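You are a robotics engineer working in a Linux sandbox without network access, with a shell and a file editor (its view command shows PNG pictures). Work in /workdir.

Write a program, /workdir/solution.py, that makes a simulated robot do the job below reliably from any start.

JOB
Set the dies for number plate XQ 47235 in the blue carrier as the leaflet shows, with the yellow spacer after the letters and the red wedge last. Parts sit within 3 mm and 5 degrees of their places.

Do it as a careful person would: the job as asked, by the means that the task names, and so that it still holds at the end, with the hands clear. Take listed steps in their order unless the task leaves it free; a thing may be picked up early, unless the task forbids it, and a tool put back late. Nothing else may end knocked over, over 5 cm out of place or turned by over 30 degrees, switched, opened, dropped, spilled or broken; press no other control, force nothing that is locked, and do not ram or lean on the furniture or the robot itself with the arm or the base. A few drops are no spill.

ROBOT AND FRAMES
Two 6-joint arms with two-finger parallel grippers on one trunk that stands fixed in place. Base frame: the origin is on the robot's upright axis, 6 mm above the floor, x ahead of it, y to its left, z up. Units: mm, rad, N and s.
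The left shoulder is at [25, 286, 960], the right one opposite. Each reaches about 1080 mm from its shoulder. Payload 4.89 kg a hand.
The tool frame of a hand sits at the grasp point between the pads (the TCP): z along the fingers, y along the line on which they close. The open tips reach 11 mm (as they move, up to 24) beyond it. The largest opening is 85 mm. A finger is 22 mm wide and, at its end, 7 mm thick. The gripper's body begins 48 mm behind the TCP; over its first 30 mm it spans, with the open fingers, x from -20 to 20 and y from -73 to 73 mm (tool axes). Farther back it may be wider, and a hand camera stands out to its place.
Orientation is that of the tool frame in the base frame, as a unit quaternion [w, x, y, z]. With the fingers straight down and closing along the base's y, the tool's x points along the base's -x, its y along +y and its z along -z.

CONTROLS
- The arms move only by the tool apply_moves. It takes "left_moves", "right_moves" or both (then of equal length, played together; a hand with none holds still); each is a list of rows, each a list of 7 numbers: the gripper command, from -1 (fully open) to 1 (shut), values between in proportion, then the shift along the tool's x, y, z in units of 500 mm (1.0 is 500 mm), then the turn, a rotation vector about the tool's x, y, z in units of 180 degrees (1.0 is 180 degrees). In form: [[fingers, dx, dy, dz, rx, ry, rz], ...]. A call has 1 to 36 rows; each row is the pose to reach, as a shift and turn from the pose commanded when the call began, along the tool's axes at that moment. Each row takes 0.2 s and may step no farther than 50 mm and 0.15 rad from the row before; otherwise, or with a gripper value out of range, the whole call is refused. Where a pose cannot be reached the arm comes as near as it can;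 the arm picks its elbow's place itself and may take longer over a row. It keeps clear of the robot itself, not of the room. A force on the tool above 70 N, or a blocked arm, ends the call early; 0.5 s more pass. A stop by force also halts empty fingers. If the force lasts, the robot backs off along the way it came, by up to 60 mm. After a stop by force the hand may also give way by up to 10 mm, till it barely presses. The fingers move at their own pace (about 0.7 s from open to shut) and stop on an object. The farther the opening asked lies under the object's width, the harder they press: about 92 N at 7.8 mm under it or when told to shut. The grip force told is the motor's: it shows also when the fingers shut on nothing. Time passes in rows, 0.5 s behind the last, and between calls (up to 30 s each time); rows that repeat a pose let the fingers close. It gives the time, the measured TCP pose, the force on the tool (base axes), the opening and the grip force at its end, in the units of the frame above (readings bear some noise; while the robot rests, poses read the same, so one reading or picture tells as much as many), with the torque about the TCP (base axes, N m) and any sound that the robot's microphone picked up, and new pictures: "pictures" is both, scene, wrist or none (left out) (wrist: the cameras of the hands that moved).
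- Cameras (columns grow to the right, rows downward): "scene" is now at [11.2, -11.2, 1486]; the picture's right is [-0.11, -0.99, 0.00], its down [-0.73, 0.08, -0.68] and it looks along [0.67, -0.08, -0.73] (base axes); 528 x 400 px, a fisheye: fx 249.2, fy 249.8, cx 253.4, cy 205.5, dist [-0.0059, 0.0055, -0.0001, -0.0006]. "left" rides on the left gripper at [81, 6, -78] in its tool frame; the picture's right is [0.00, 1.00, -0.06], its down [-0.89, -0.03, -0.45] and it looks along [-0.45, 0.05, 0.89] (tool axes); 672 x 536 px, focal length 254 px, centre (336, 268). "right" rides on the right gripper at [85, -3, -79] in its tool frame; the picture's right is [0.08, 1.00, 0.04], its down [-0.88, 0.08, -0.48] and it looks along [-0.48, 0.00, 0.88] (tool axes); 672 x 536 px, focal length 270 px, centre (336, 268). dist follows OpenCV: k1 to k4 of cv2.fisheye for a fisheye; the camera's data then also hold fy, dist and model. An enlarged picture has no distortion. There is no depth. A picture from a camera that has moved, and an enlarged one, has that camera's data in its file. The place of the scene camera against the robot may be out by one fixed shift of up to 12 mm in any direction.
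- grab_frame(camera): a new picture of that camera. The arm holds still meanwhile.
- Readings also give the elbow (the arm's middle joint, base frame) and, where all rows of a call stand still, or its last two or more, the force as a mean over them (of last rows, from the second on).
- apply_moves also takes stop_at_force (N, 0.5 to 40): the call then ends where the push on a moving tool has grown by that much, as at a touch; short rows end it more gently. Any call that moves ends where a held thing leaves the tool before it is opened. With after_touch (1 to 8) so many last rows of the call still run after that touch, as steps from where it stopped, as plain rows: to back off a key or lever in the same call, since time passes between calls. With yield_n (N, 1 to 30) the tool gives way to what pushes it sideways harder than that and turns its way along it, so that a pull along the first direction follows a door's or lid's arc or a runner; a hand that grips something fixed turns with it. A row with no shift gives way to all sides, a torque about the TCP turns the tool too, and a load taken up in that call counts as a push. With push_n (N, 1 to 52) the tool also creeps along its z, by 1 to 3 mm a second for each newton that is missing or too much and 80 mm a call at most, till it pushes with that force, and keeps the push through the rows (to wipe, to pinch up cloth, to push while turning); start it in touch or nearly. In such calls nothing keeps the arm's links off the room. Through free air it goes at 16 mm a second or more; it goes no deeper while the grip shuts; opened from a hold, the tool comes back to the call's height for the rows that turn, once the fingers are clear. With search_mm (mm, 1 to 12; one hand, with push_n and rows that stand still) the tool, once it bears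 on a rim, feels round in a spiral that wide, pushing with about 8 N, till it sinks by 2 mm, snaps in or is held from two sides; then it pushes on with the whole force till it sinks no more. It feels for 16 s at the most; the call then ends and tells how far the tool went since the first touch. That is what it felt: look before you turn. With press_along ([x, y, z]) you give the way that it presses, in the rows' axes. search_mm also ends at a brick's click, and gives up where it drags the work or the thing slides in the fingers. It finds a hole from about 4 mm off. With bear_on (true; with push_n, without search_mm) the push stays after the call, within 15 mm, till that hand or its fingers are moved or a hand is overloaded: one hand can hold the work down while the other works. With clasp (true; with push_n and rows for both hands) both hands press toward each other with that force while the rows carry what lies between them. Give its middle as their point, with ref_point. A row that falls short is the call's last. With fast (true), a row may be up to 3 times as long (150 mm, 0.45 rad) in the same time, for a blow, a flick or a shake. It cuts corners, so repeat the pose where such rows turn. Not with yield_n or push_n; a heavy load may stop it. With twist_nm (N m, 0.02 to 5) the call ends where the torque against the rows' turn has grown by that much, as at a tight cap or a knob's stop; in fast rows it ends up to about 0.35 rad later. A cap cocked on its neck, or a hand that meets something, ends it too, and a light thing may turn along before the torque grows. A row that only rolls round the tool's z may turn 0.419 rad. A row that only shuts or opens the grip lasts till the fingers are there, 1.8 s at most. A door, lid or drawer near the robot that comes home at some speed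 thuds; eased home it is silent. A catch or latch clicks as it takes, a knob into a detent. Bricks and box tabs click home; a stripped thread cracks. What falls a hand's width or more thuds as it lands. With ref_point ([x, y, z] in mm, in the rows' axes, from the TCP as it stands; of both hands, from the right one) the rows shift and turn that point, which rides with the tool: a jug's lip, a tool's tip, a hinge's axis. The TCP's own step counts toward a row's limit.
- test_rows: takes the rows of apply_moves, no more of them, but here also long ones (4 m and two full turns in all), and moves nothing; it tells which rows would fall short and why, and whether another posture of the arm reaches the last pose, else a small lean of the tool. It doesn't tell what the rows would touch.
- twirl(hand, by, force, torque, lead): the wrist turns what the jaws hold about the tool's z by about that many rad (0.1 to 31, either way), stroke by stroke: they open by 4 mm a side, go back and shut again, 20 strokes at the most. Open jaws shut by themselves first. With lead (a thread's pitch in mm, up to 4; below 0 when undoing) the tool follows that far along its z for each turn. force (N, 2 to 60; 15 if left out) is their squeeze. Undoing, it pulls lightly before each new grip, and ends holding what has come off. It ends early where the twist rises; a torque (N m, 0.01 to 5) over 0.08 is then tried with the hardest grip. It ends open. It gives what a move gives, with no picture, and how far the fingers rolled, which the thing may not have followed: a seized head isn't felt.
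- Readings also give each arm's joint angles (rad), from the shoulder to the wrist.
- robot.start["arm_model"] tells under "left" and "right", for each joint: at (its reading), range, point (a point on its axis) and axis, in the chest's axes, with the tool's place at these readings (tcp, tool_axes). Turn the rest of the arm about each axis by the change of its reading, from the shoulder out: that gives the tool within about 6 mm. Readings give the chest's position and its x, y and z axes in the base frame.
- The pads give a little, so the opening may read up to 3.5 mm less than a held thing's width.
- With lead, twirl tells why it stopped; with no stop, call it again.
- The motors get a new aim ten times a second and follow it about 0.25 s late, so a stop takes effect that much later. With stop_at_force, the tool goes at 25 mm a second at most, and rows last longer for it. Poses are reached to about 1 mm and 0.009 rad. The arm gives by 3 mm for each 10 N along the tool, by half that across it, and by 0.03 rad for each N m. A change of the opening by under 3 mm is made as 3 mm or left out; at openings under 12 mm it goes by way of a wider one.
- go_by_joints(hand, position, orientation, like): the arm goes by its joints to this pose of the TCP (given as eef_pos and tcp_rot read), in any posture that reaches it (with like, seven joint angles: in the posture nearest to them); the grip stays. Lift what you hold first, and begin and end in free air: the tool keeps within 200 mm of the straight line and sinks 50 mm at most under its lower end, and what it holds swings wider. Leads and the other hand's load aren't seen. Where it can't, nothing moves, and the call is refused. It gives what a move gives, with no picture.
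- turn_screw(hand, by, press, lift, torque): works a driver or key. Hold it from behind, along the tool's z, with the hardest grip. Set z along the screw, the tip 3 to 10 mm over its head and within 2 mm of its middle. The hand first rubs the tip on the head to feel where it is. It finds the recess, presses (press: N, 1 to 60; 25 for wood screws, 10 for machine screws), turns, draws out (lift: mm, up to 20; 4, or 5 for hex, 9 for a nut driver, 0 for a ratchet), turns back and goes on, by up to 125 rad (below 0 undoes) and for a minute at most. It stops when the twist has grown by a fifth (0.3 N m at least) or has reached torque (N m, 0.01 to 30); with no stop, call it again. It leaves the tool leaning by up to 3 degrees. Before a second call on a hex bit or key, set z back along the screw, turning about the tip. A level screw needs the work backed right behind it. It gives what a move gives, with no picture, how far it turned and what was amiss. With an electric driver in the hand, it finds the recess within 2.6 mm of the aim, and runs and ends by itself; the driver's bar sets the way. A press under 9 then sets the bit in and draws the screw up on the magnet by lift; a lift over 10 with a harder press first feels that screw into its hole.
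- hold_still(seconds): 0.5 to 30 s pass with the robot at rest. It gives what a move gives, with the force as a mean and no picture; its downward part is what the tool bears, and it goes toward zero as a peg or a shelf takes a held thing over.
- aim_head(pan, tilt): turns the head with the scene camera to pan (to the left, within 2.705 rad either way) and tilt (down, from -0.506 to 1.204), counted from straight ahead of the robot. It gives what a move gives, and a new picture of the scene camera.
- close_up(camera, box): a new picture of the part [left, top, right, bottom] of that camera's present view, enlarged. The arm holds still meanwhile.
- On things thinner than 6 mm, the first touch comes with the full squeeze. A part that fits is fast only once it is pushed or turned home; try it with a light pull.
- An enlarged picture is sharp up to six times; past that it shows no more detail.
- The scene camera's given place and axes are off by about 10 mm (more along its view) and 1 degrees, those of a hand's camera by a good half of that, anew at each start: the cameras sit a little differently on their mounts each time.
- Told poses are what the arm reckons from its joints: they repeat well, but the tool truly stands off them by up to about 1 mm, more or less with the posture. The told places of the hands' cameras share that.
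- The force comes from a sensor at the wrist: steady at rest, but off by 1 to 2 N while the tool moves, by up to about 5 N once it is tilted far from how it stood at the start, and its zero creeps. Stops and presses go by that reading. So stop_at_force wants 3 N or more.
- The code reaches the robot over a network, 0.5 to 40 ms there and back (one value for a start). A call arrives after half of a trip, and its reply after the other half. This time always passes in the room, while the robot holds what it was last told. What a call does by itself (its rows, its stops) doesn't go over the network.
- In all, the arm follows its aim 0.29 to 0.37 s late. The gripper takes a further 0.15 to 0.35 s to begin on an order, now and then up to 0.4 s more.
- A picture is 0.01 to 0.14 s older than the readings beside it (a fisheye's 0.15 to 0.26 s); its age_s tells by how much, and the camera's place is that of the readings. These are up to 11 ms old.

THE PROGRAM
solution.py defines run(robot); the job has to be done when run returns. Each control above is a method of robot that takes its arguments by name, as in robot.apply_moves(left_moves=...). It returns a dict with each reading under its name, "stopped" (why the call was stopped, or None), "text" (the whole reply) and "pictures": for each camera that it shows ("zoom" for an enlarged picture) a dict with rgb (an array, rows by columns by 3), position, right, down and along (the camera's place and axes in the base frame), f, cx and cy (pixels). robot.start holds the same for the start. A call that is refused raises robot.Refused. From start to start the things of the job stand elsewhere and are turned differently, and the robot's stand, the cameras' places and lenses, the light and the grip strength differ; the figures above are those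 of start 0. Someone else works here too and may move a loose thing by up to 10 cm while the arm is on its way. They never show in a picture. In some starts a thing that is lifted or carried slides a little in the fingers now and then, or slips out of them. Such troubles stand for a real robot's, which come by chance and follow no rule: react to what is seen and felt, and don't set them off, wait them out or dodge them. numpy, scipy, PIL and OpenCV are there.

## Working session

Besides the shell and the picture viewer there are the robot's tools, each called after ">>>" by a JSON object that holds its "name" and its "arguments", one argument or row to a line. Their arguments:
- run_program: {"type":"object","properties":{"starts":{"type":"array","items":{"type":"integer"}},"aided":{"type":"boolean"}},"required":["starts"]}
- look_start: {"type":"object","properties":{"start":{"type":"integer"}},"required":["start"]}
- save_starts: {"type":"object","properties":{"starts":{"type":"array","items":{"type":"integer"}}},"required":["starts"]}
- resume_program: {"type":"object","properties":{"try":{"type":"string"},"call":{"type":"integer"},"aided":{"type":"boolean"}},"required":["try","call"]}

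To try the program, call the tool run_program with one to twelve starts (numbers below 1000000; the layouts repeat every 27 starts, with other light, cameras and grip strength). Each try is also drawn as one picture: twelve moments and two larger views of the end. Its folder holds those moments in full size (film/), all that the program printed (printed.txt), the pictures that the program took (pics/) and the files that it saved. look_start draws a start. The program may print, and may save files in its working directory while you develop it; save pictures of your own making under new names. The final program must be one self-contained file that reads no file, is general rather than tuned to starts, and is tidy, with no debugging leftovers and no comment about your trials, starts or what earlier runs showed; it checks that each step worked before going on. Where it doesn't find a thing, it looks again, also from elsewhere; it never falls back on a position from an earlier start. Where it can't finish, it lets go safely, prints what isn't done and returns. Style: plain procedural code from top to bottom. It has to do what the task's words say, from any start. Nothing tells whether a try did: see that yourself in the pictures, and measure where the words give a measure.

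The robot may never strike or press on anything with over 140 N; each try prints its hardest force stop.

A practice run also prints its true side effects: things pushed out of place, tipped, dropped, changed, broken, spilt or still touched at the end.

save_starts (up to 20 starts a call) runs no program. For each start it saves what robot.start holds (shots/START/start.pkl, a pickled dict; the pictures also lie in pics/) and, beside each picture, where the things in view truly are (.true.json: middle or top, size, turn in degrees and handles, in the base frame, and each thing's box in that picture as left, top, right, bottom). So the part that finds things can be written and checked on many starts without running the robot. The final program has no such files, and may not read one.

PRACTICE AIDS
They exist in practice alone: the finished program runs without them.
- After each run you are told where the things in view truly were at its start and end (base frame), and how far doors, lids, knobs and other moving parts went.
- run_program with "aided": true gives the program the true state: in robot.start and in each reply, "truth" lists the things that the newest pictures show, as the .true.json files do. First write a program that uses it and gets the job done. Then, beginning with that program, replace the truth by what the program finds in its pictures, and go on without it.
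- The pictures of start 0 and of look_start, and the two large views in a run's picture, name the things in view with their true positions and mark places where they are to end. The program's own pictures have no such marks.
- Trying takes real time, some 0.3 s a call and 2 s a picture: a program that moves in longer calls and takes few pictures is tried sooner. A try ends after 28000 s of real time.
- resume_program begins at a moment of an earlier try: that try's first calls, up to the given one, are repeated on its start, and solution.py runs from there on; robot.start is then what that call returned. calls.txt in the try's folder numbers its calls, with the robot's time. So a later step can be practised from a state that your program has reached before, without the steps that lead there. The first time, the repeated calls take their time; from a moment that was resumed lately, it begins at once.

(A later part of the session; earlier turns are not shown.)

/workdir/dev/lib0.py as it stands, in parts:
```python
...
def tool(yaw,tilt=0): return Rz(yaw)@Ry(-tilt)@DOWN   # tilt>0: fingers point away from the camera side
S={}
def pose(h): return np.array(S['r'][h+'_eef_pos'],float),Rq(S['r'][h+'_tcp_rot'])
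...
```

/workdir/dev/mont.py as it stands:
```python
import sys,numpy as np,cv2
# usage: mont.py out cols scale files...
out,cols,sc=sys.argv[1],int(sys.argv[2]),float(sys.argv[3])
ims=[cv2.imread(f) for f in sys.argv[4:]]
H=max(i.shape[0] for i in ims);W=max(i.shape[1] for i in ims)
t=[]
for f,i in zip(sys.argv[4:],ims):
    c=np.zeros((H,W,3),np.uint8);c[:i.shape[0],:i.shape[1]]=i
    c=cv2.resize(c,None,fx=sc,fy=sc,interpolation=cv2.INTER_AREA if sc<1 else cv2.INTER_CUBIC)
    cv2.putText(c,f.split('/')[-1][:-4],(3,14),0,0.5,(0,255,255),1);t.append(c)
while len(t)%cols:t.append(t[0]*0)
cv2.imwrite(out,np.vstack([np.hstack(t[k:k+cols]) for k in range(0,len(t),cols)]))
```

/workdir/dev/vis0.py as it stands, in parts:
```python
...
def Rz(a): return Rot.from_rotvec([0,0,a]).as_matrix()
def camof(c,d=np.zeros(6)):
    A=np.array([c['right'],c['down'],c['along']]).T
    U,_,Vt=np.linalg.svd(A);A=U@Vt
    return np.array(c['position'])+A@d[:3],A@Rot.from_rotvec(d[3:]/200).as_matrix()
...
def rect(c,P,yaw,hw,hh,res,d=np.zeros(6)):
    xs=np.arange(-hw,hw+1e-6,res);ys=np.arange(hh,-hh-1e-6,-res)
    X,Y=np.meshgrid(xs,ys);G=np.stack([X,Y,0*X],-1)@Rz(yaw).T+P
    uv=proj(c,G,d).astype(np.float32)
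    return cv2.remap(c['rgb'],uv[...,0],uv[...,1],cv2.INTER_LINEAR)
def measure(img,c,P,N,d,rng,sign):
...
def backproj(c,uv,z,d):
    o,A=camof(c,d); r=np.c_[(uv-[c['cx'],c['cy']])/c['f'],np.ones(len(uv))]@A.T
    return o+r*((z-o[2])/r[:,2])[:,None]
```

>>> {"name": "run_program", "arguments": {
  "starts": [0],
  "aided": true
}}

```text
start 0: the program ran to its end; ended at 58 s after 46 calls; force stops 0; side effects: none; picture: runs/006_start0/film.png
truly, at the start (base frame, mm): letter x die middle [713.0, -174.0, 750.0], turned -95.0 degrees; letter q die middle [864.0, 136.0, 750.0], turned 142.0 degrees; seal spacer middle [916.0, -150.0, 748.0], turned 158.0 degrees; figure four die middle [846.0, 378.0, 750.0], turned -141.0 degrees; figure seven die middle [743.0, 382.0, 750.0], turned 44.0 degrees; figure two die middle [722.0, -382.0, 745.0], turned -68.0 degrees; figure three die middle [900.0, -250.0, 750.0], turned 111.0 degrees; figure five die middle [881.0, 33.0, 750.0], turned -114.0 degrees; locking wedge middle [871.0, -371.0, 751.0], turned -131.0 degrees; letter k die middle [695.0, 283.0, 750.0], turned -83.0 degrees; die carrier middle [764.0, 70.0, 749.0], turned -83.0 degrees; figure one die middle [777.0, 293.0, 750.0], turned -83.0 degrees; die pan middle [793.0, 73.0, 741.0], turned -83.0 degrees
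truly, at the end (base frame, mm): letter x die middle [713.0, -175.0, 750.0], turned -95.0 degrees; letter q die middle [864.0, 136.0, 750.0], turned 142.0 degrees; seal spacer middle [916.0, -150.0, 748.0], turned 158.0 degrees; figure four die middle [846.0, 378.0, 750.0], turned -141.0 degrees; figure seven die middle [743.0, 381.0, 750.0], turned 44.0 degrees; figure two die middle [722.0, -382.0, 745.0], turned -68.0 degrees; figure three die middle [900.0, -250.0, 750.0], turned 111.0 degrees; figure five die middle [881.0, 33.0, 750.0], turned -114.0 degrees; locking wedge middle [871.0, -371.0, 751.0], turned -131.0 degrees; die carrier middle [755.0, 68.0, 749.0], turned -81.0 degrees; die pan middle [793.0, 73.0, 741.0], turned -83.0 degrees; figure eight die middle [827.0, -144.0, 750.0], turned -83.0 degrees; figure one die middle [777.0, 292.0, 750.0], turned -83.0 degrees; letter k die middle [695.0, 283.0, 750.0], turned -83.0 degrees; die leaflet middle [1097.0, -3.0, 867.0], turned -87.0 degrees
ne F [-0.1, 1.2, -0.5] w 66.5 0.0 t 33.0
go right [ 713.2 -173.9  769.3] err [ 0.  -0.1  0. ] [ 0.41  0.06 -0.27] stop None F [0.2, 1.0, -0.1] w 66.5 0.3 t 34.1
go right [ 713. -174.  830.] err [ 0.   0.1 -0.4] [-0.08  0.08  0.22] stop None F [-0.3, 0.5, -0.7] w 66.5 0.0 t 35.5
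go right [764.  70. 830.] err [-0.2  0.2 -0.8] [-0.25  0.07 -0.03] stop None F [-0.5, 1.0, -0.4] w 0.0 53.4 t 37.6
go right [764.   70.  778.5] err [ 0.6 -0.1  1.1] [ 0.11 -0.4  -0.03] stop None F [0.2, 1.2, 0.1] w 0.0 53.2 t 38.9
go right [750.1  68.3 778.5] err [-0.2  0.   0. ] [ 0.31  0.18 -0.03] stop None F [0.5, 0.9, -0.3] w 0.0 53.1 t 40.0
go right [749.1  68.2 778.5] err [-0.2  0.3 -0.1] [-0.26  0.23 -0.03] stop None F [0.5, 1.4, -0.4] w 0.0 53.4 t 41.1
go right [748.1  68.1 778.5] err [ 0.8  0.4 -0.1] [-0.26  0.23 -0.03] stop None F [0.4, 1.2, -0.4] w 0.0 52.8 t 42.2
go right [747.1  67.9 778.5] err [-0.9 -0.3 -0.1] [ 0.27 -0.39 -0.03] stop None F [0.5, 0.3, -0.4] w 0.0 53.3 t 43.3
go right [746.1  67.8 778.5] err [ 0.5 -0.   0. ] [-0.16 -0.01 -0.03] stop None F [0.1, 1.0, -0.4] w 0.0 52.5 t 44.4
go right [745.1  67.7 778.5] err [-0.   0.4  0.1] [-0.16 -0.01 -0.03] stop None F [0.8, -0.1, -0.3] w 0.0 53.0 t 45.5
go right [744.1  67.6 778.5] err [-0.4 -0.8 -0.1] [ 0.41 -0.06 -0.03] stop None F [0.5, 1.5, -0.7] w 0.0 52.8 t 46.6
go right [743.2  67.4 778.5] err [ 0.7 -0.5  0.1] [-0.16 -0.01 -0.03] stop None F [0.4, 1.0, -0.6] w 0.0 53.1 t 47.8
go right [742.2  67.3 778.5] err [ 0.5  0.5 -0.1] [-0.07 -0.25 -0.11] stop None F [4.0, 0.4, -0.6] w 0.0 53.4 t 48.9
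go right [741.2  67.2 778.5] err [ 1.4  0.5 -0.1] [ 0.02 -0.32  0.22] stop None F [10.3, 4.3, -1.4] w 0.0 52.6 t 50.0
go right [740.2  67.1 778.5] err [ 2.3  0.5 -0.2] [ 0.33 -0.14 -0.35] stop None F [15.1, 4.5, -3.3] w 0.0 53.4 t 51.1
go right [739.2  67.  778.5] err [ 3.   0.5 -0.1] [ 0.36 -0.63 -0.27] stop None F [24.4, 10.4, -5.8] w 0.0 53.0 t 52.2
go right [738.2  66.8 778.5] err [-3.9 -1.6  0.3] [-0.2   0.64  0.87] stop None F [12.3, 3.6, -3.1] w 0.0 52.9 t 53.3
go right [737.2  66.7 778.5] err [-2.7 -0.6  0.5] [-0.28  0.55 -0.03] stop None F [3.2, 0.2, -0.4] w 0.0 52.6 t 54.4
go right [736.2  66.6 778.5] err [-1.5  0.6 -0.5] [-0.28  0.55 -0.03] stop None F [0.3, 1.1, -0.4] w 0.0 53.0 t 55.5
go right [735.2  66.5 778.5] err [1.  0.  0.4] [ 0.26 -0.23 -0.03] stop None F [0.0, 0.9, -1.0] w 0.0 53.1 t 56.6
go right [764.  70. 830.] err [-0.3 -0.3  0.3] [-0.23 -0.26 -0.03] stop None F [-0.3, 1.4, -1.2] w 0.0 52.9 t 57.9
```

```bash
cd /workdir; head -45 runs/006_start0/printed.txt | cut -c1-260 | grep -v '^left'; cd runs/006_start0/pics; ls *.png; python3 /workdir/dev/mont.py /workdir/pics/m1.png 3 0.8 $(ls *.png | tail -n +4 | grep -E 'zoom|right' | tail -n 10)
```

```text
go right [ 900 -110  880] err [-1.   0.3 -0.7] [0.01 0.16 0.03] stop None F [3.0, 1.8, 2.1] w 85.2 0.2 t 2.9
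go right [ 800 -250  880] err [ 0.4 -0.6  0.7] [ 0.23 -0.34 -0.11] stop None F [0.1, 1.4, 0.5] w 85.2 0.0 t 5.0
go right [ 818.2 -325.1  831. ] err [ 0.   0.4 -0.5] [-0.13  0.3   0.24] stop None F [1.8, 2.7, 0.2] w 85.2 0.1 t 7.1
go right [ 818.2 -325.1  791. ] err [-0.3  0.1 -0.2] [-0.11 -0.22 -0.33] stop None F [2.4, 3.0, 1.1] w 85.2 0.0 t 8.2
go right [ 818.2 -325.1  831. ] err [ 0.5 -0.2  0.2] [-0.13  0.3   0.24] stop None F [2.5, 2.4, -0.6] w 85.2 0.0 t 9.4
go right [ 825.1 -423.8  831. ] err [-0.4 -0.2 -0.2] [ 0.02 -0.24 -0.25] stop None F [0.1, 1.1, 1.0] w 85.2 0.0 t 12.7
go right [ 825.1 -423.8  791. ] err [-0.1 -0.2  0.1] [-0.01 -0.02  0.13] stop None F [-0.4, 0.1, 1.4] w 85.2 0.0 t 13.8
go right [ 825.1 -423.8  831. ] err [-0.2 -0.2  0. ] [-0.01 -0.02  0.13] stop None F [0.4, 0.6, 0.0] w 85.2 0.0 t 14.9
go right [ 713. -174.  860.] err [1.2 1.  0.9] [0.11 0.23 0.  ] stop None F [0.3, 0.4, -0.7] w 66.5 0.0 t 17.3
go right [ 713. -174.  800.] err [-0.1 -1.1  0. ] [ 0.25  0.07 -0.19] stop None F [-1.0, 1.2, -0.7] w 66.5 0.0 t 20.6
[-0.8, 1.2, -0.5]
go right [ 713.  -174.   768.8] err [0.7 0.4 0.1] [-0.26 -0.39 -0.11] stop None F [-0.7, 0.6, 0.4] w 66.5 0.1 t 22.7
go right [ 713.  -174.   768.8] err [-0.6  0.3  0.5] [0.01 0.16 0.22] stop None F [-0.4, 1.6, 0.2] w 52.8 89.6 t 24.8
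go right [ 713.  -174.   768.8] err [0.1 0.  0.4] [0.01 0.16 0.22] stop None F [0.6, 1.3, 0.8] w 52.8 89.3 t 25.9
go right [ 713. -174.  800.] err [ 0.  -0.2 -0.7] [ 0.01  0.16 -0.27] stop None F [-0.1, 1.1, -1.6] w 52.8 89.3 t 27.0
time: 28.0
right_eef_pos: [713.0, -174.1, 799.2]
right_tcp_rot: [-0.001, 0.739, 0.674, -0.001]
right_force: [-0.2, 1.2, -1.6]
right_mean force: [-0.14, 1.14, -1.59]
right_moment: [-0.16, -0.04, 0.0]
right_gripper_width: 52.8
right_finger_force: 89.7
right_joint angles: [0.168, 0.709, 0.0, 1.525, 2.232, 1.571, 1.831]
right_elbow: [331.1, -367.2, 1283.1]
chest position: [0.0, -0.0, 960.2]
chest axes: [[1.0, 0.0, 0.0], [0.0, 1.0, 0.0], [0.0, 0.0, 1.0]]
head pan, tilt: [-0.115, 0.824]
go right [ 713. -174.  760.] err [0.3 0.1 9.3] [-0.08  0.08 -0.19] stop stopped in row 13 (right hand): the force on the tool changed by as much as was asked; the commanded pose now lies on the row's line, as far along as the tool got F [0.1, 1.3, 0.7] w 52.8 
go right [ 713.3 -173.9  769.3] err [-0.1  0.   0. ] [-0.1  -0.4   0.22] stop None F [-0.1, 1.2, -0.5] w 66.5 0.0 t 33.0
go right [ 713.2 -173.9  769.3] err [ 0.  -0.1  0. ] [ 0.41  0.06 -0.27] stop None F [0.2, 1.0, -0.1] w 66.5 0.3 t 34.1
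go right [ 713. -174.  830.] err [ 0.   0.1 -0.4] [-0.08  0.08  0.22] stop None F [-0.3, 0.5, -0.7] w 66.5 0.0 t 35.5
go right [764.  70. 830.] err [-0.2  0.2 -0.8] [-0.25  0.07 -0.03] stop None F [-0.5, 1.0, -0.4] w 0.0 53.4 t 37.6
go right [764.   70.  778.5] err [ 0.6 -0.1  1.1] [ 0.11 -0.4  -0.03] stop None F [0.2, 1.2, 0.1] w 0.0 53.2 t 38.9
go right [750.1  68.3 778.5] err [-0.2  0.   0. ] [ 0.31  0.18 -0.03] stop None F [0.5, 0.9, -0.3] w 0.0 53.1 t 40.0
go right [749.1  68.2 778.5] err [-0.2  0.3 -0.1] [-0.26  0.23 -0.03] stop None F [0.5, 1.4, -0.4] w 0.0 53.4 t 41.1
000_left.png
000_right.png
000_scene.png
001_right.png
002_zoom.png
003_zoom.png
004_zoom.png
008_right.png
009_zoom.png
013_right.png
014_zoom.png
020_right.png
026_right.png
027_zoom.png
```

View /workdir/pics/m1.png

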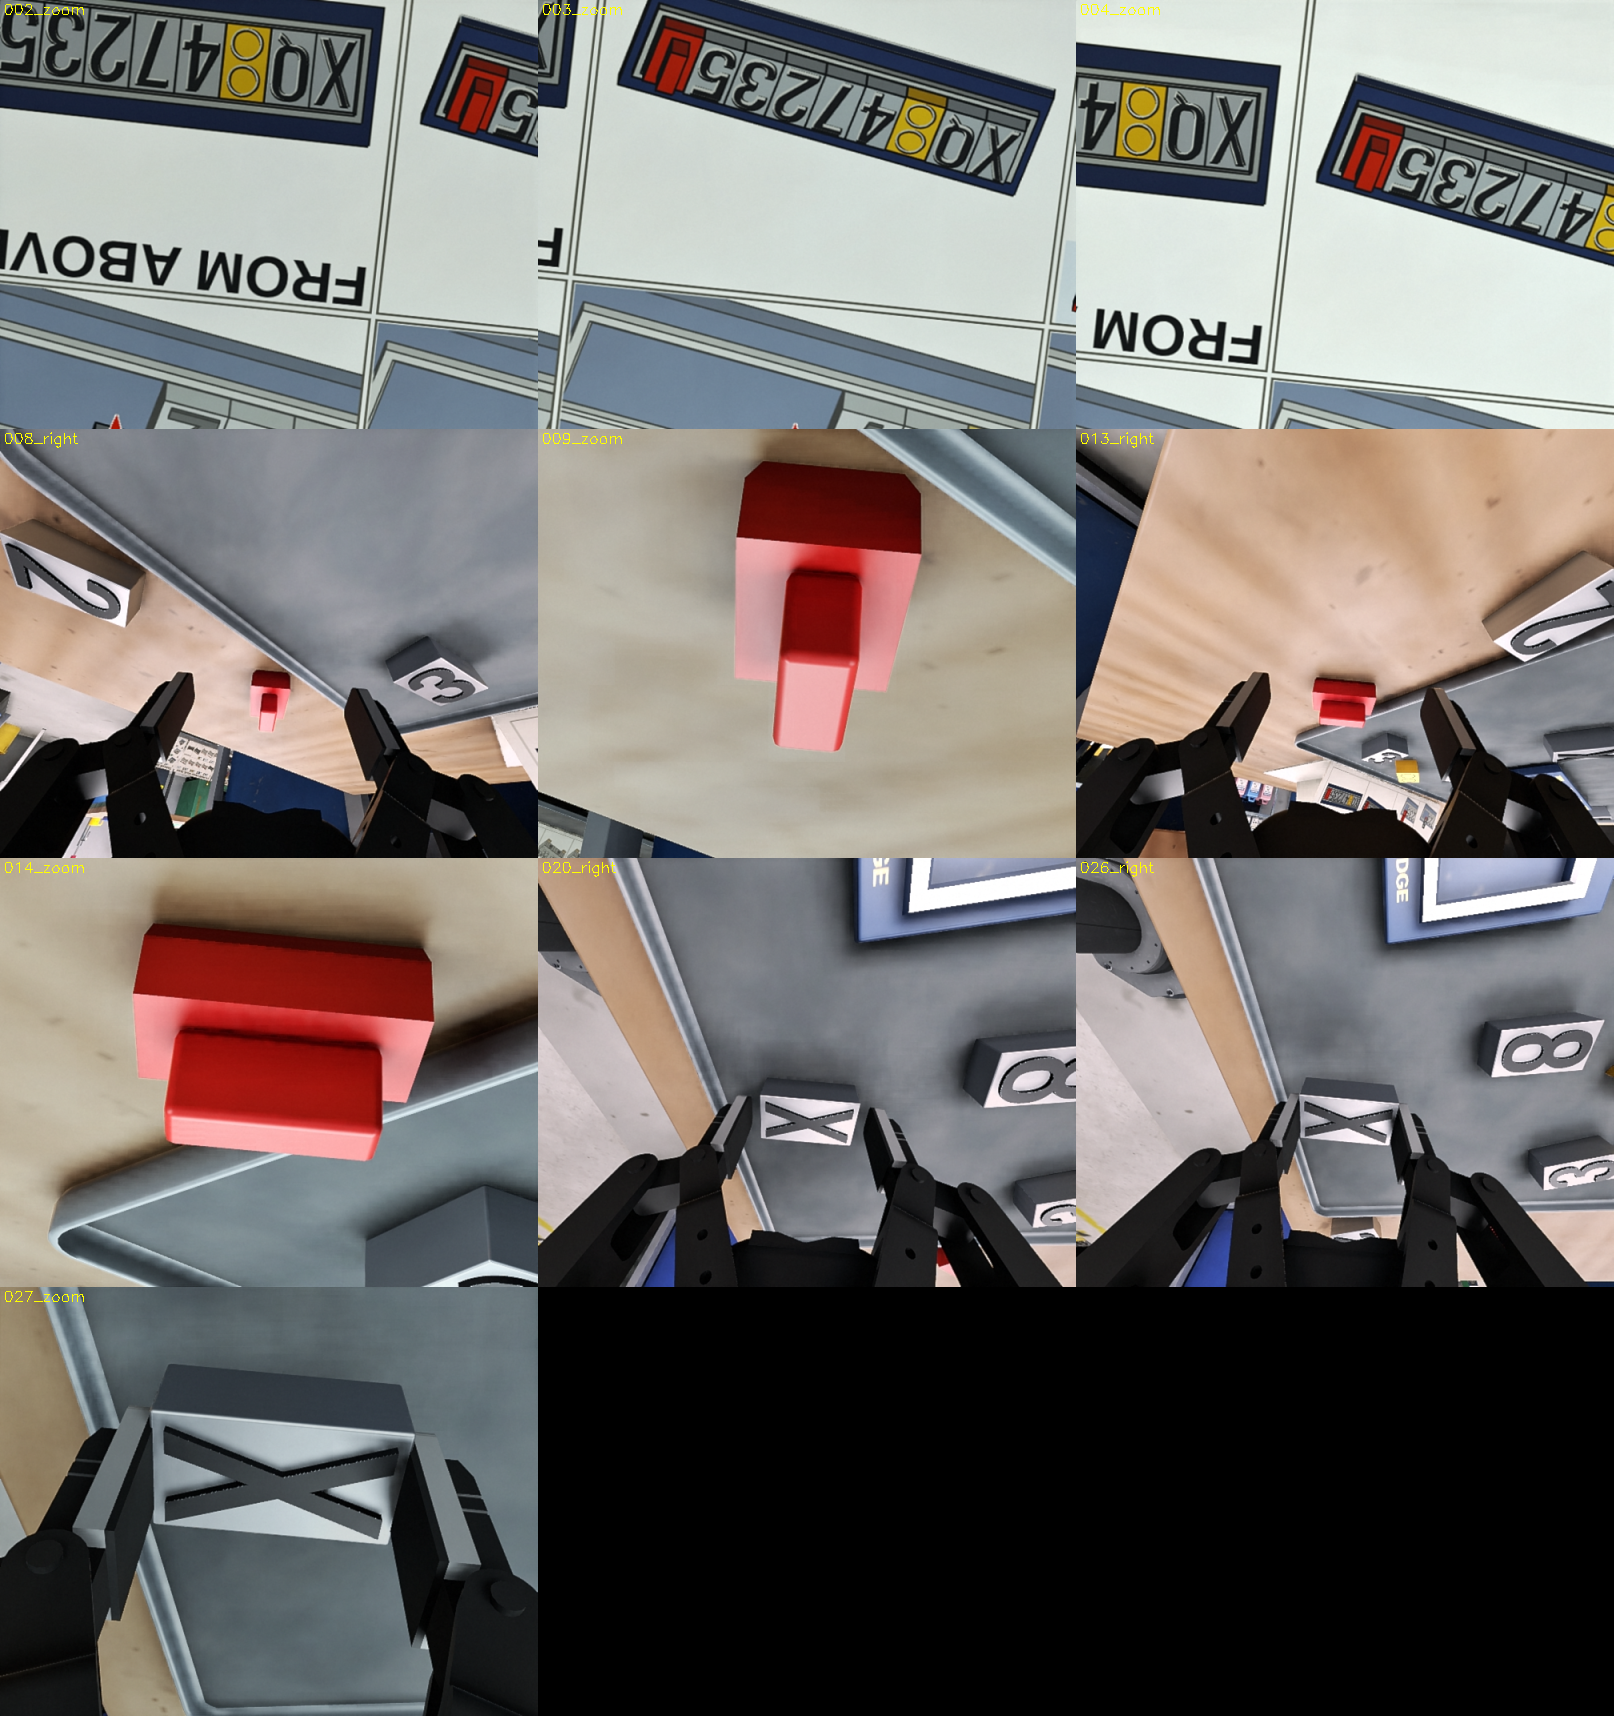

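```bash
cd /workdir; cat dev/lib0.py - > solution.py <<'EOF'
def run(robot):
    S['robot']=robot;S['r']=robot.start
    h='left'
    C=list(pose(h))
    def mv(p,R,rep=1,step=45,**kw):
        p0,R0=C
        d=R0.T@(np.array(p,float)-p0); w=Rot.from_matrix(R0.T@R).as_rotvec()
        n=int(max(1,np.ceil(np.linalg.norm(d)/step),np.ceil(np.linalg.norm(w)/0.14)))
        rows=[[-0.3,*(d*k/n/500),*(w*k/n/np.pi)] for k in range(1,n+1)]
        rows+=[rows[-1]]*rep
        r=robot.apply_moves(left_moves=[[float(x) for x in q] for q in rows],**kw);S['r']=r
        C[:]=np.array(p,float),R
        p1,R1=pose(h)
        print(np.round(p,1),rep,'err',np.round(p1-p,1),np.round(np.degrees(Rot.from_matrix(R1@R.T).as_rotvec()),2),r['left_joint angles'],r['time'])
    R=tool(-1.5,0)
    mv([780,50,900],R);mv([780,50,900],R);mv([780,50,900],R)
    for k in range(8): mv([780+0.3*k,50,900],R)
    for k in range(8): mv([782,50,900-3*k],R,rep=0)
    for k in range(4): mv([782,50,900-3*k],R,rep=4)
    for k in range(4): mv([782,50,900-20*(k%2)],R,rep=0,step=2,stop_at_force=10)
    for k in range(6): mv([780,50,900],tool(-1.5+0.002*k,0))
    rng=np.random.default_rng(0)
    for k in range(10): mv(np.array([750,150,900])+rng.uniform(-70,70,3),tool(rng.uniform(-1.5,1.5),rng.uniform(-.2,.2)))
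    print(robot.hold_still(seconds=1)['left_eef_pos'])
EOF
cat > dev/glyphs.py <<'EOF'
import sys;sys.path.insert(0,'dev')
from vis0 import *
D=pickle.load(open('runs/005_start0/D.pkl','rb'))
x=np.load('dev/x0.npy'); poses=pickle.load(open('dev/poses0.pkl','rb'))
dd=lambda c: x[6:12] if c['hand']=='left' else x[12:18]
names={'X':'letter x die','Q':'letter q die','4':'figure four die','7':'figure seven die','2':'figure two die','3':'figure three die','5':'figure five die','K':'letter k die','1':'figure one die','8':'figure eight die'}
res=0.1;out={};ims=[]
for g,n in names.items():
    V=[c for c in D if c['name']==n]
    # space carving: a point is glyph only if dark in every view at both its foot and its top
    acc=[]
    for c,y in zip(V,poses[n]):
        for dz in (0.0,2.55):
            im=rect(c,y[:3]+[0,0,dz],y[3],14.5,25.3,res,dd(c)).astype(np.float32)[...,1]
            val=cv2.erode((rect({**c,'rgb':np.full((536,672),255,np.uint8)},y[:3]+[0,0,dz],y[3],14.5,25.3,res,dd(c))>250).astype(np.uint8),np.ones((5,5)))>0
            lo,hi=np.percentile(im[val],[30,75]) if g not in '17' else np.percentile(im[val],[15,75])
            a=(im-lo)/(hi-lo); a[~val]=0; acc.append(cv2.GaussianBlur(np.clip(a,0,1),(0,0),1))
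    m=(np.max(acc,0)<0.5).astype(np.uint8); m=cv2.morphologyEx(m,cv2.MORPH_OPEN,np.ones((3,3)));m=cv2.morphologyEx(m,cv2.MORPH_CLOSE,np.ones((3,3)))
    m=cv2.dilate(m,np.ones((3,3)))
    cs,_=cv2.findContours(m,cv2.RETR_CCOMP,cv2.CHAIN_APPROX_NONE)
    polys=[]
    for c in cs:
        if cv2.contourArea(c)<500: continue
        p=cv2.approxPolyDP(c,2.6,True)[:,0]
        polys.append(np.round(np.c_[p[:,0]*res-14.5,25.3-p[:,1]*res],1))
    out[g]=polys; print(g,[len(p) for p in polys],np.vstack(polys).min(0),np.vstack(polys).max(0))
    v=cv2.cvtColor((np.max(acc,0)*255).astype(np.uint8),cv2.COLOR_GRAY2BGR)
    for p in polys: cv2.polylines(v,[np.c_[(p[:,0]+14.5)/res,(25.3-p[:,1])/res].round().astype(int)],True,(0,0,255),1)
    ims.append(v)
pickle.dump(out,open('dev/glyphs.pkl','wb'))
cv2.imwrite('pics/m1.png',np.vstack([np.hstack(ims[:5]),np.hstack(ims[5:])]))
print(out['X'])
EOF
python3 dev/glyphs.py
```

```text
X [18] [-11.9 -23.1] [11.9 23. ]
Q [26, 17] [-11.7 -22.6] [11.8 23.1]
4 [17, 6] [-12.1 -23. ] [12.2 22.9]
7 [9] [-10.5 -22.8] [10.4 23.1]
2 [38] [-12.2 -23.4] [12.1 22.8]
3 [59] [-12.1 -22.8] [12.2 23. ]
5 [43] [-12.2 -23.1] [12.3 22.7]
K [26] [-12.3 -23.3] [11.9 23.2]
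1 [15] [ -8.1 -23.1] [ 8.  23.1]
8 [33, 16, 15] [-12. -23.] [12.2 22.7]
[array([[-11.7,  22.8],
       [-11.6,  21.8],
       [ -3.2,   0.8],
       [-11.9, -22.7],
       [ -7.1, -22.8],
       [ -6.4, -22.5],
       [ -1.5,  -8.8],
       [ -0.2,  -7. ],
       [  6.3, -22.5],
       [  8.7, -23.1],
       [ 11.9, -22.8],
       [  3. ,  -0.5],
       [  3.3,   2.1],
       [ 11. ,  20.8],
       [ 11.4,  23. ],
       [  6.3,  23. ],
       [  0.2,   6.8],
       [ -6.6,  23. ]])]
```

>>> {"name": "run_program", "arguments": {
  "starts": [0]
}}

```text
start 0: the program ran to its end; ended at 70 s after 44 calls; force stops 0; side effects: none; picture: runs/007_start0/film.png
truly, at the start (base frame, mm): letter x die middle [713.0, -174.0, 750.0], turned -95.0 degrees; letter q die middle [864.0, 136.0, 750.0], turned 142.0 degrees; seal spacer middle [916.0, -150.0, 748.0], turned 158.0 degrees; figure four die middle [846.0, 378.0, 750.0], turned -141.0 degrees; figure seven die middle [743.0, 382.0, 750.0], turned 44.0 degrees; figure two die middle [722.0, -382.0, 745.0], turned -68.0 degrees; figure three die middle [900.0, -250.0, 750.0], turned 111.0 degrees; figure five die middle [881.0, 33.0, 750.0], turned -114.0 degrees; locking wedge middle [871.0, -371.0, 751.0], turned -131.0 degrees; letter k die middle [695.0, 283.0, 750.0], turned -83.0 degrees; die carrier middle [764.0, 70.0, 749.0], turned -83.0 degrees; figure one die middle [777.0, 293.0, 750.0], turned -83.0 degrees; die pan middle [793.0, 73.0, 741.0], turned -83.0 degrees
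truly, at the end (base frame, mm): letter x die middle [713.0, -174.0, 750.0], turned -95.0 degrees; letter q die middle [864.0, 136.0, 750.0], turned 142.0 degrees; seal spacer middle [916.0, -150.0, 748.0], turned 158.0 degrees; figure four die middle [846.0, 378.0, 750.0], turned -141.0 degrees; figure seven die middle [743.0, 382.0, 750.0], turned 44.0 degrees; figure two die middle [722.0, -382.0, 745.0], turned -68.0 degrees; figure three die middle [900.0, -250.0, 750.0], turned 111.0 degrees; figure five die middle [881.0, 33.0, 750.0], turned -114.0 degrees; locking wedge middle [871.0, -371.0, 751.0], turned -131.0 degrees; die carrier middle [764.0, 70.0, 749.0], turned -83.0 degrees; die pan middle [793.0, 73.0, 741.0], turned -83.0 degrees; figure one die middle [777.0, 293.0, 750.0], turned -83.0 degrees; letter k die middle [695.0, 283.0, 750.0], turned -83.0 degrees; figure eight die middle [827.0, -144.0, 750.0], turned -83.0 degrees; die leaflet middle [1097.0, -3.0, 867.0], turned -87.0 degrees
0.01 0.16] [0.307, 0.857, 0.0, 0.972, 1.827, 1.573, -1.19] 24.9
[782  50 894] 4 err [-0.1  0.1 -0.1] [0.16 0.01 0.16] [0.307, 0.859, 0.0, 0.976, 1.833, 1.573, -1.19] 26.6
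[782  50 891] 4 err [ 0.   0.2 -0.1] [0.16 0.01 0.16] [0.307, 0.86, 0.0, 0.979, 1.84, 1.573, -1.19] 28.4
[782  50 900] 0 err [-0.5  0.3 -0.2] [0.16 0.01 0.16] [0.307, 0.853, 0.0, 0.969, 1.822, 1.573, -1.19] 30.1
[782  50 880] 0 err [0.  0.2 0.1] [0.16 0.01 0.16] [0.307, 0.869, 0.0, 0.993, 1.861, 1.573, -1.19] 32.8
[782  50 900] 0 err [0.1 0.1 0.1] [0.16 0.01 0.16] [0.307, 0.853, 0.0, 0.969, 1.82, 1.573, -1.19] 35.5
[782  50 880] 0 err [ 0.1  0.2 -0.1] [0.16 0.01 0.16] [0.307, 0.869, 0.0, 0.991, 1.861, 1.573, -1.19] 38.2
[780  50 900] 1 err [0.1 0.6 0.2] [0.16 0.01 0.16] [0.307, 0.848, 0.0, 0.976, 1.824, 1.573, -1.19] 39.3
[780  50 900] 1 err [0.1 0.6 0.2] [0.16 0.01 0.04] [0.307, 0.848, 0.0, 0.976, 1.824, 1.573, -1.19] 40.4
[780  50 900] 1 err [0.1 0.6 0.2] [ 0.16  0.01 -0.07] [0.307, 0.848, 0.0, 0.976, 1.824, 1.573, -1.19] 41.5
[780  50 900] 1 err [0.1 0.6 0.2] [ 0.16  0.01 -0.19] [0.307, 0.848, 0.0, 0.976, 1.824, 1.573, -1.19] 42.6
[780  50 900] 1 err [0.1 0.6 0.2] [0.16 0.01 0.27] [0.307, 0.848, 0.0, 0.976, 1.824, 1.573, -1.182] 43.7
[780  50 900] 1 err [0.1 0.6 0.2] [0.16 0.01 0.15] [0.307, 0.848, 0.0, 0.976, 1.824, 1.573, -1.182] 44.9
[769.2 117.8 835.7] 1 err [-0.2  0.1  0.4] [-0.37 -0.16 -0.06] [0.188, 0.784, 0.0, 1.292, 2.117, 1.447, -1.26] 46.4
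[807.8 164.9 932.1] 1 err [-0.5  0.3 -0. ] [ 0.04 -0.14  0.1 ] [0.175, 0.696, 0.0, 1.22, 2.082, 1.625, 0.302] 49.7
[794.2  80.4 950. ] 1 err [-0.  -0.1 -0. ] [-0.03  0.05  0.07] [0.241, 0.784, 0.0, 0.976, 1.798, 1.487, -1.155] 52.8
[704.6 200.8 905.8] 1 err [0.1 0.3 0.3] [ 0.02 -0.1  -0.12] [0.134, 0.55, 0.0, 1.477, 2.0, 1.585, -0.469] 54.9
[684.   97.4 923.9] 1 err [-0.1  0.1  0.1] [ 0.03 -0.17  0.24] [0.297, 0.555, 0.0, 1.435, 2.026, 1.602, 0.74] 57.4
[733.7 219.6 967.3] 1 err [-0.   0.4 -0.1] [ 0.15 -0.2  -0.06] [0.112, 0.513, 0.0, 1.386, 1.95, 1.611, 0.665] 59.1
[776.4 134.4 848.9] 1 err [-0.1  0.5 -0.2] [ 0.08  0.24 -0.  ] [0.208, 0.798, 0.0, 1.211, 2.011, 1.58, 0.871] 60.8
[723.4 148.  954.5] 1 err [-0.3  0.1 -0.1] [0.16 0.03 0.03] [0.183, 0.572, 0.0, 1.311, 1.876, 1.517, 1.484] 62.7
[760.  125.1 913.2] 1 err [ 0.3 -0.2  0.3] [ 0.11  0.09 -0.05] [0.225, 0.733, 0.0, 1.138, 1.829, 1.585, -0.262] 66.2
[804.6 111.8 917.2] 1 err [ 0.1 -0.3 -0.2] [-0.04  0.16 -0.16] [0.19, 0.778, 0.0, 1.08, 1.925, 1.454, -1.056] 68.3
[804.7, 111.5, 917.0]
```

View /workdir/pics/m1.png

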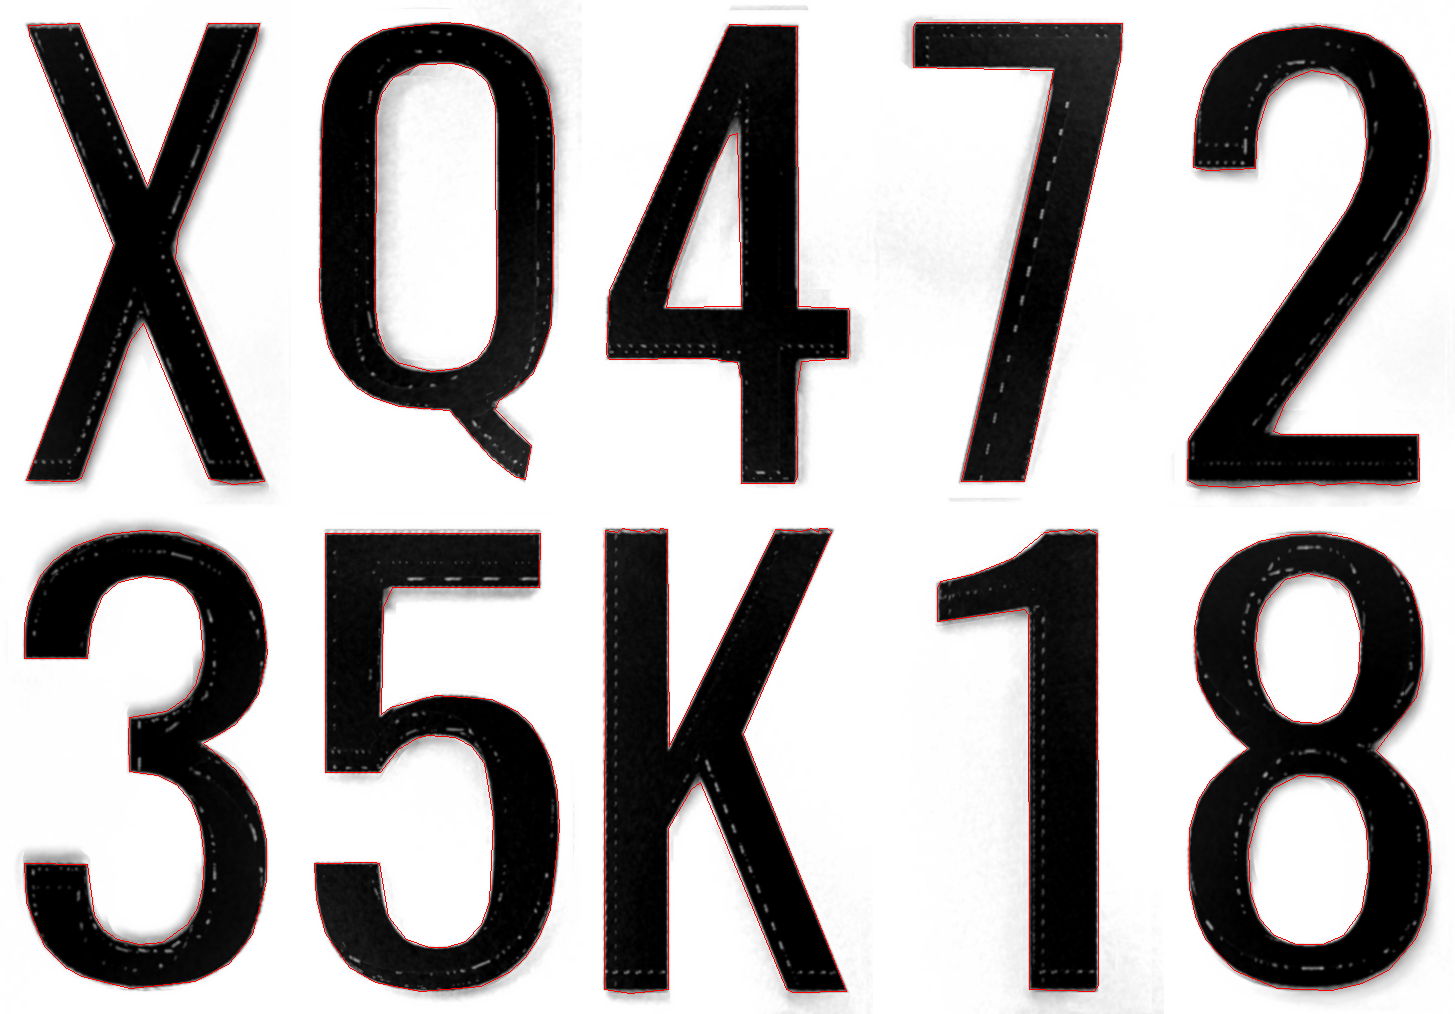

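```bash
cd /workdir; cat > dev/refine_glyphs.py <<'EOF'
# refit polygon vertices to edge measurements, with the relief modelled
import sys;sys.path.insert(0,'dev')
from vis0 import *
D=pickle.load(open('runs/005_start0/D.pkl','rb'))
x=np.load('dev/x0.npy'); poses=pickle.load(open('dev/poses0.pkl','rb'))
G=pickle.load(open('dev/glyphs.pkl','rb'))
dd=lambda c: x[6:12] if c['hand']=='left' else x[12:18]
names={'X':'letter x die','Q':'letter q die','4':'figure four die','7':'figure seven die','2':'figure two die','3':'figure three die','5':'figure five die','K':'letter k die','1':'figure one die','8':'figure eight die'}
man={'X':[[(-11.9,23),(-3.2,.8),(-12.1,-23),(-6.6,-23),(-.2,-6.8),(6.5,-23),(12.1,-23),(3.1,0),(11.6,23),(6.3,23),(.2,6.6),(-6.6,23)]],
'7':[[(-10.5,23),(-10.5,18.5),(3.6,18.5),(-5.8,-23),(.7,-23),(10.4,21),(10.4,23)]],
'4':[[(0,23),(-12.2,-4.5),(-12.2,-10.5),(1.2,-10.5),(1.2,-23),(7,-23),(7,-10.5),(12.2,-10.5),(12.2,-5.4),(7,-5.4),(7,23)],[(1.2,14.5),(1.2,-5.4),(-6.5,-5.4)]],
'K':[[(-12.2,23),(-12.2,-23),(-5.8,-23),(-5.8,-6.6),(-2.7,-1.8),(6,-23),(12.1,-23),(1.7,2.6),(10.8,23),(4.8,23),(-5.8,.8),(-5.8,23)]],
'1':[[(8,23),(2.8,23),(-1,20),(-8,17.8),(-8,13.8),(1.2,15.2),(1.2,-23),(8,-23)]]}
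def area(p): return 0.5*np.sum(p[:,0]*np.roll(p[:,1],-1)-p[:,1]*np.roll(p[:,0],-1))
out={};ims=[]
for g,n in names.items():
    if g in man: polys=[np.array(p,float) for p in man[g]]
    else: polys=[cv2.approxPolyDP(p.astype(np.float32),0.42,True)[:,0].astype(float) for p in G[g]]
    polys.sort(key=lambda p:-abs(area(p)))
    polys=[p if (area(p)>0)==(i==0) else p[::-1] for i,p in enumerate(polys)]
    V=[c for c in D if c['name']==n]
    for it in range(3):
        new=[]
        for p in polys:
            rows=[]
            for i in range(len(p)):
                a,b=p[i],p[(i+1)%len(p)];l=np.linalg.norm(b-a);t=(b-a)/l;nn=np.array([t[1],-t[0],0])
                s=(np.arange(int(l/0.3)+1)+.5)/(int(l/0.3)+1)
                for c,y in zip(V,poses[n]):
                    R=Rz(y[3]);o=(camof(c,dd(c))[0]-y[:3])@R
                    P=np.c_[a+s[:,None]*(b-a),0*s]; z=0 if (o-P.mean(0))@nn>0 else 2.6; P[:,2]=z
                    uv,ok,st=measure(c['rgb'][...,1].astype(np.float32),c,P@R.T+y[:3],np.tile(R@nn,(len(P),1)),dd(c),0.8,1)
                    Q=(backproj(c,uv,y[2]+z,dd(c))-y[:3])@R
                    rows+=[(i,si,*q[:2]) for si,q,k in zip(s,Q,ok&(st>6)) if k]
            rows=np.array(rows);I=rows[:,0].astype(int)
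            def res(w):
                q=p+w.reshape(-1,2);a=q[I];b=q[(I+1)%len(p)];t=b-a;t/=np.linalg.norm(t,axis=1)[:,None];d=rows[:,2:]-a
                return np.r_[d[:,0]*t[:,1]-d[:,1]*t[:,0],0.25*w]
            r=least_squares(res,np.zeros(p.size),loss='cauchy',f_scale=0.15); new.append(p+r.x.reshape(-1,2))
        polys=new
    print(g,[len(p) for p in polys],np.round(np.median(abs(r.fun)),3),np.vstack(polys).min(0).round(1),np.vstack(polys).max(0).round(1))
    out[g]=[np.round(p,1) for p in polys]
    v=np.full((507,291,3),255,np.uint8)
    cv2.fillPoly(v,[np.c_[(p[:,0]+14.5)*10,(25.3-p[:,1])*10].round().astype(int) for p in polys],(60,60,60)); ims.append(v)
cv2.imwrite('pics/m1.png',np.vstack([np.hstack(ims[:5]),np.hstack(ims[5:])]))
pickle.dump(out,open('dev/glyphs2.pkl','wb'))
print(out['X'])
# spacer rings
n='seal spacer'
for c,y in zip([c for c in D if c['name']==n],poses[n]):
    for cy in (12.7,-12.7):
        o=[]
        for r,sg in ((10.9,1),(9.6,-1)):
            a=np.linspace(0,6.28,100);N=np.c_[np.cos(a),np.sin(a),0*a];R=Rz(y[3])
            uv,ok,_=measure(c['rgb'][...,1].astype(np.float32),c,(N*r+[0,cy,0])@R.T+y[:3],N@R.T,dd(c),1,sg)
            Q=((backproj(c,uv,y[2],dd(c))-y[:3])@R)[ok,:2]
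            o.append(least_squares(lambda w:np.hypot(*(Q-w[:2]).T)-w[2],[0,cy,r],loss='cauchy',f_scale=.1).x.round(2))
        print(o)
EOF
python3 dev/refine_glyphs.py
```

```text
X [12] 0.062 [-12.1 -23. ] [12. 23.]
Q [19, 14] 0.092 [-11.8 -23.1] [11.9 23.2]
4 [11, 3] 0.072 [-12.2 -23.1] [12.2 22.9]
7 [7] 0.059 [-10.5 -22.9] [10.5 23.2]
2 [28] 0.086 [-12.2 -23.1] [12.1 23. ]
3 [45] 0.087 [-12.1 -23. ] [12.2 22.8]
5 [34] 0.071 [-12.3 -23.2] [12.4 23. ]
K [12] 0.068 [-12.3 -23. ] [12.  23.1]
1 [8] 0.058 [ -8.1 -23. ] [ 7.9 23.1]
8 [28, 15, 13] 0.094 [-12.1 -22.9] [12.1 23. ]
[array([[-12. ,  23. ],
       [ -3.1,   1. ],
       [-12.1, -22.9],
       [ -6.8, -22.9],
       [ -0.6,  -5.3],
       [  6.7, -23. ],
       [ 12. , -23. ],
       [  2.5,   0.7],
       [ 11.5,  23. ],
       [  6.3,  23. ],
       [  0.1,   6.4],
       [ -6.6,  23. ]])]
[array([-0.2 , 12.53, 10.86]), array([-0.19, 12.54,  9.4 ])]
[array([ -0.2 , -12.97,  10.86]), array([ -0.19, -12.95,   9.4 ])]
[array([ 0.15, 12.42, 10.87]), array([ 0.15, 12.45,  9.39])]
[array([  0.13, -13.05,  10.88]), array([  0.13, -13.02,   9.36])]
[array([-0.59, 12.5 , 10.92]), array([-0.55, 12.52,  9.37])]
[array([ -0.58, -12.99,  10.92]), array([ -0.53, -12.96,   9.36])]
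```

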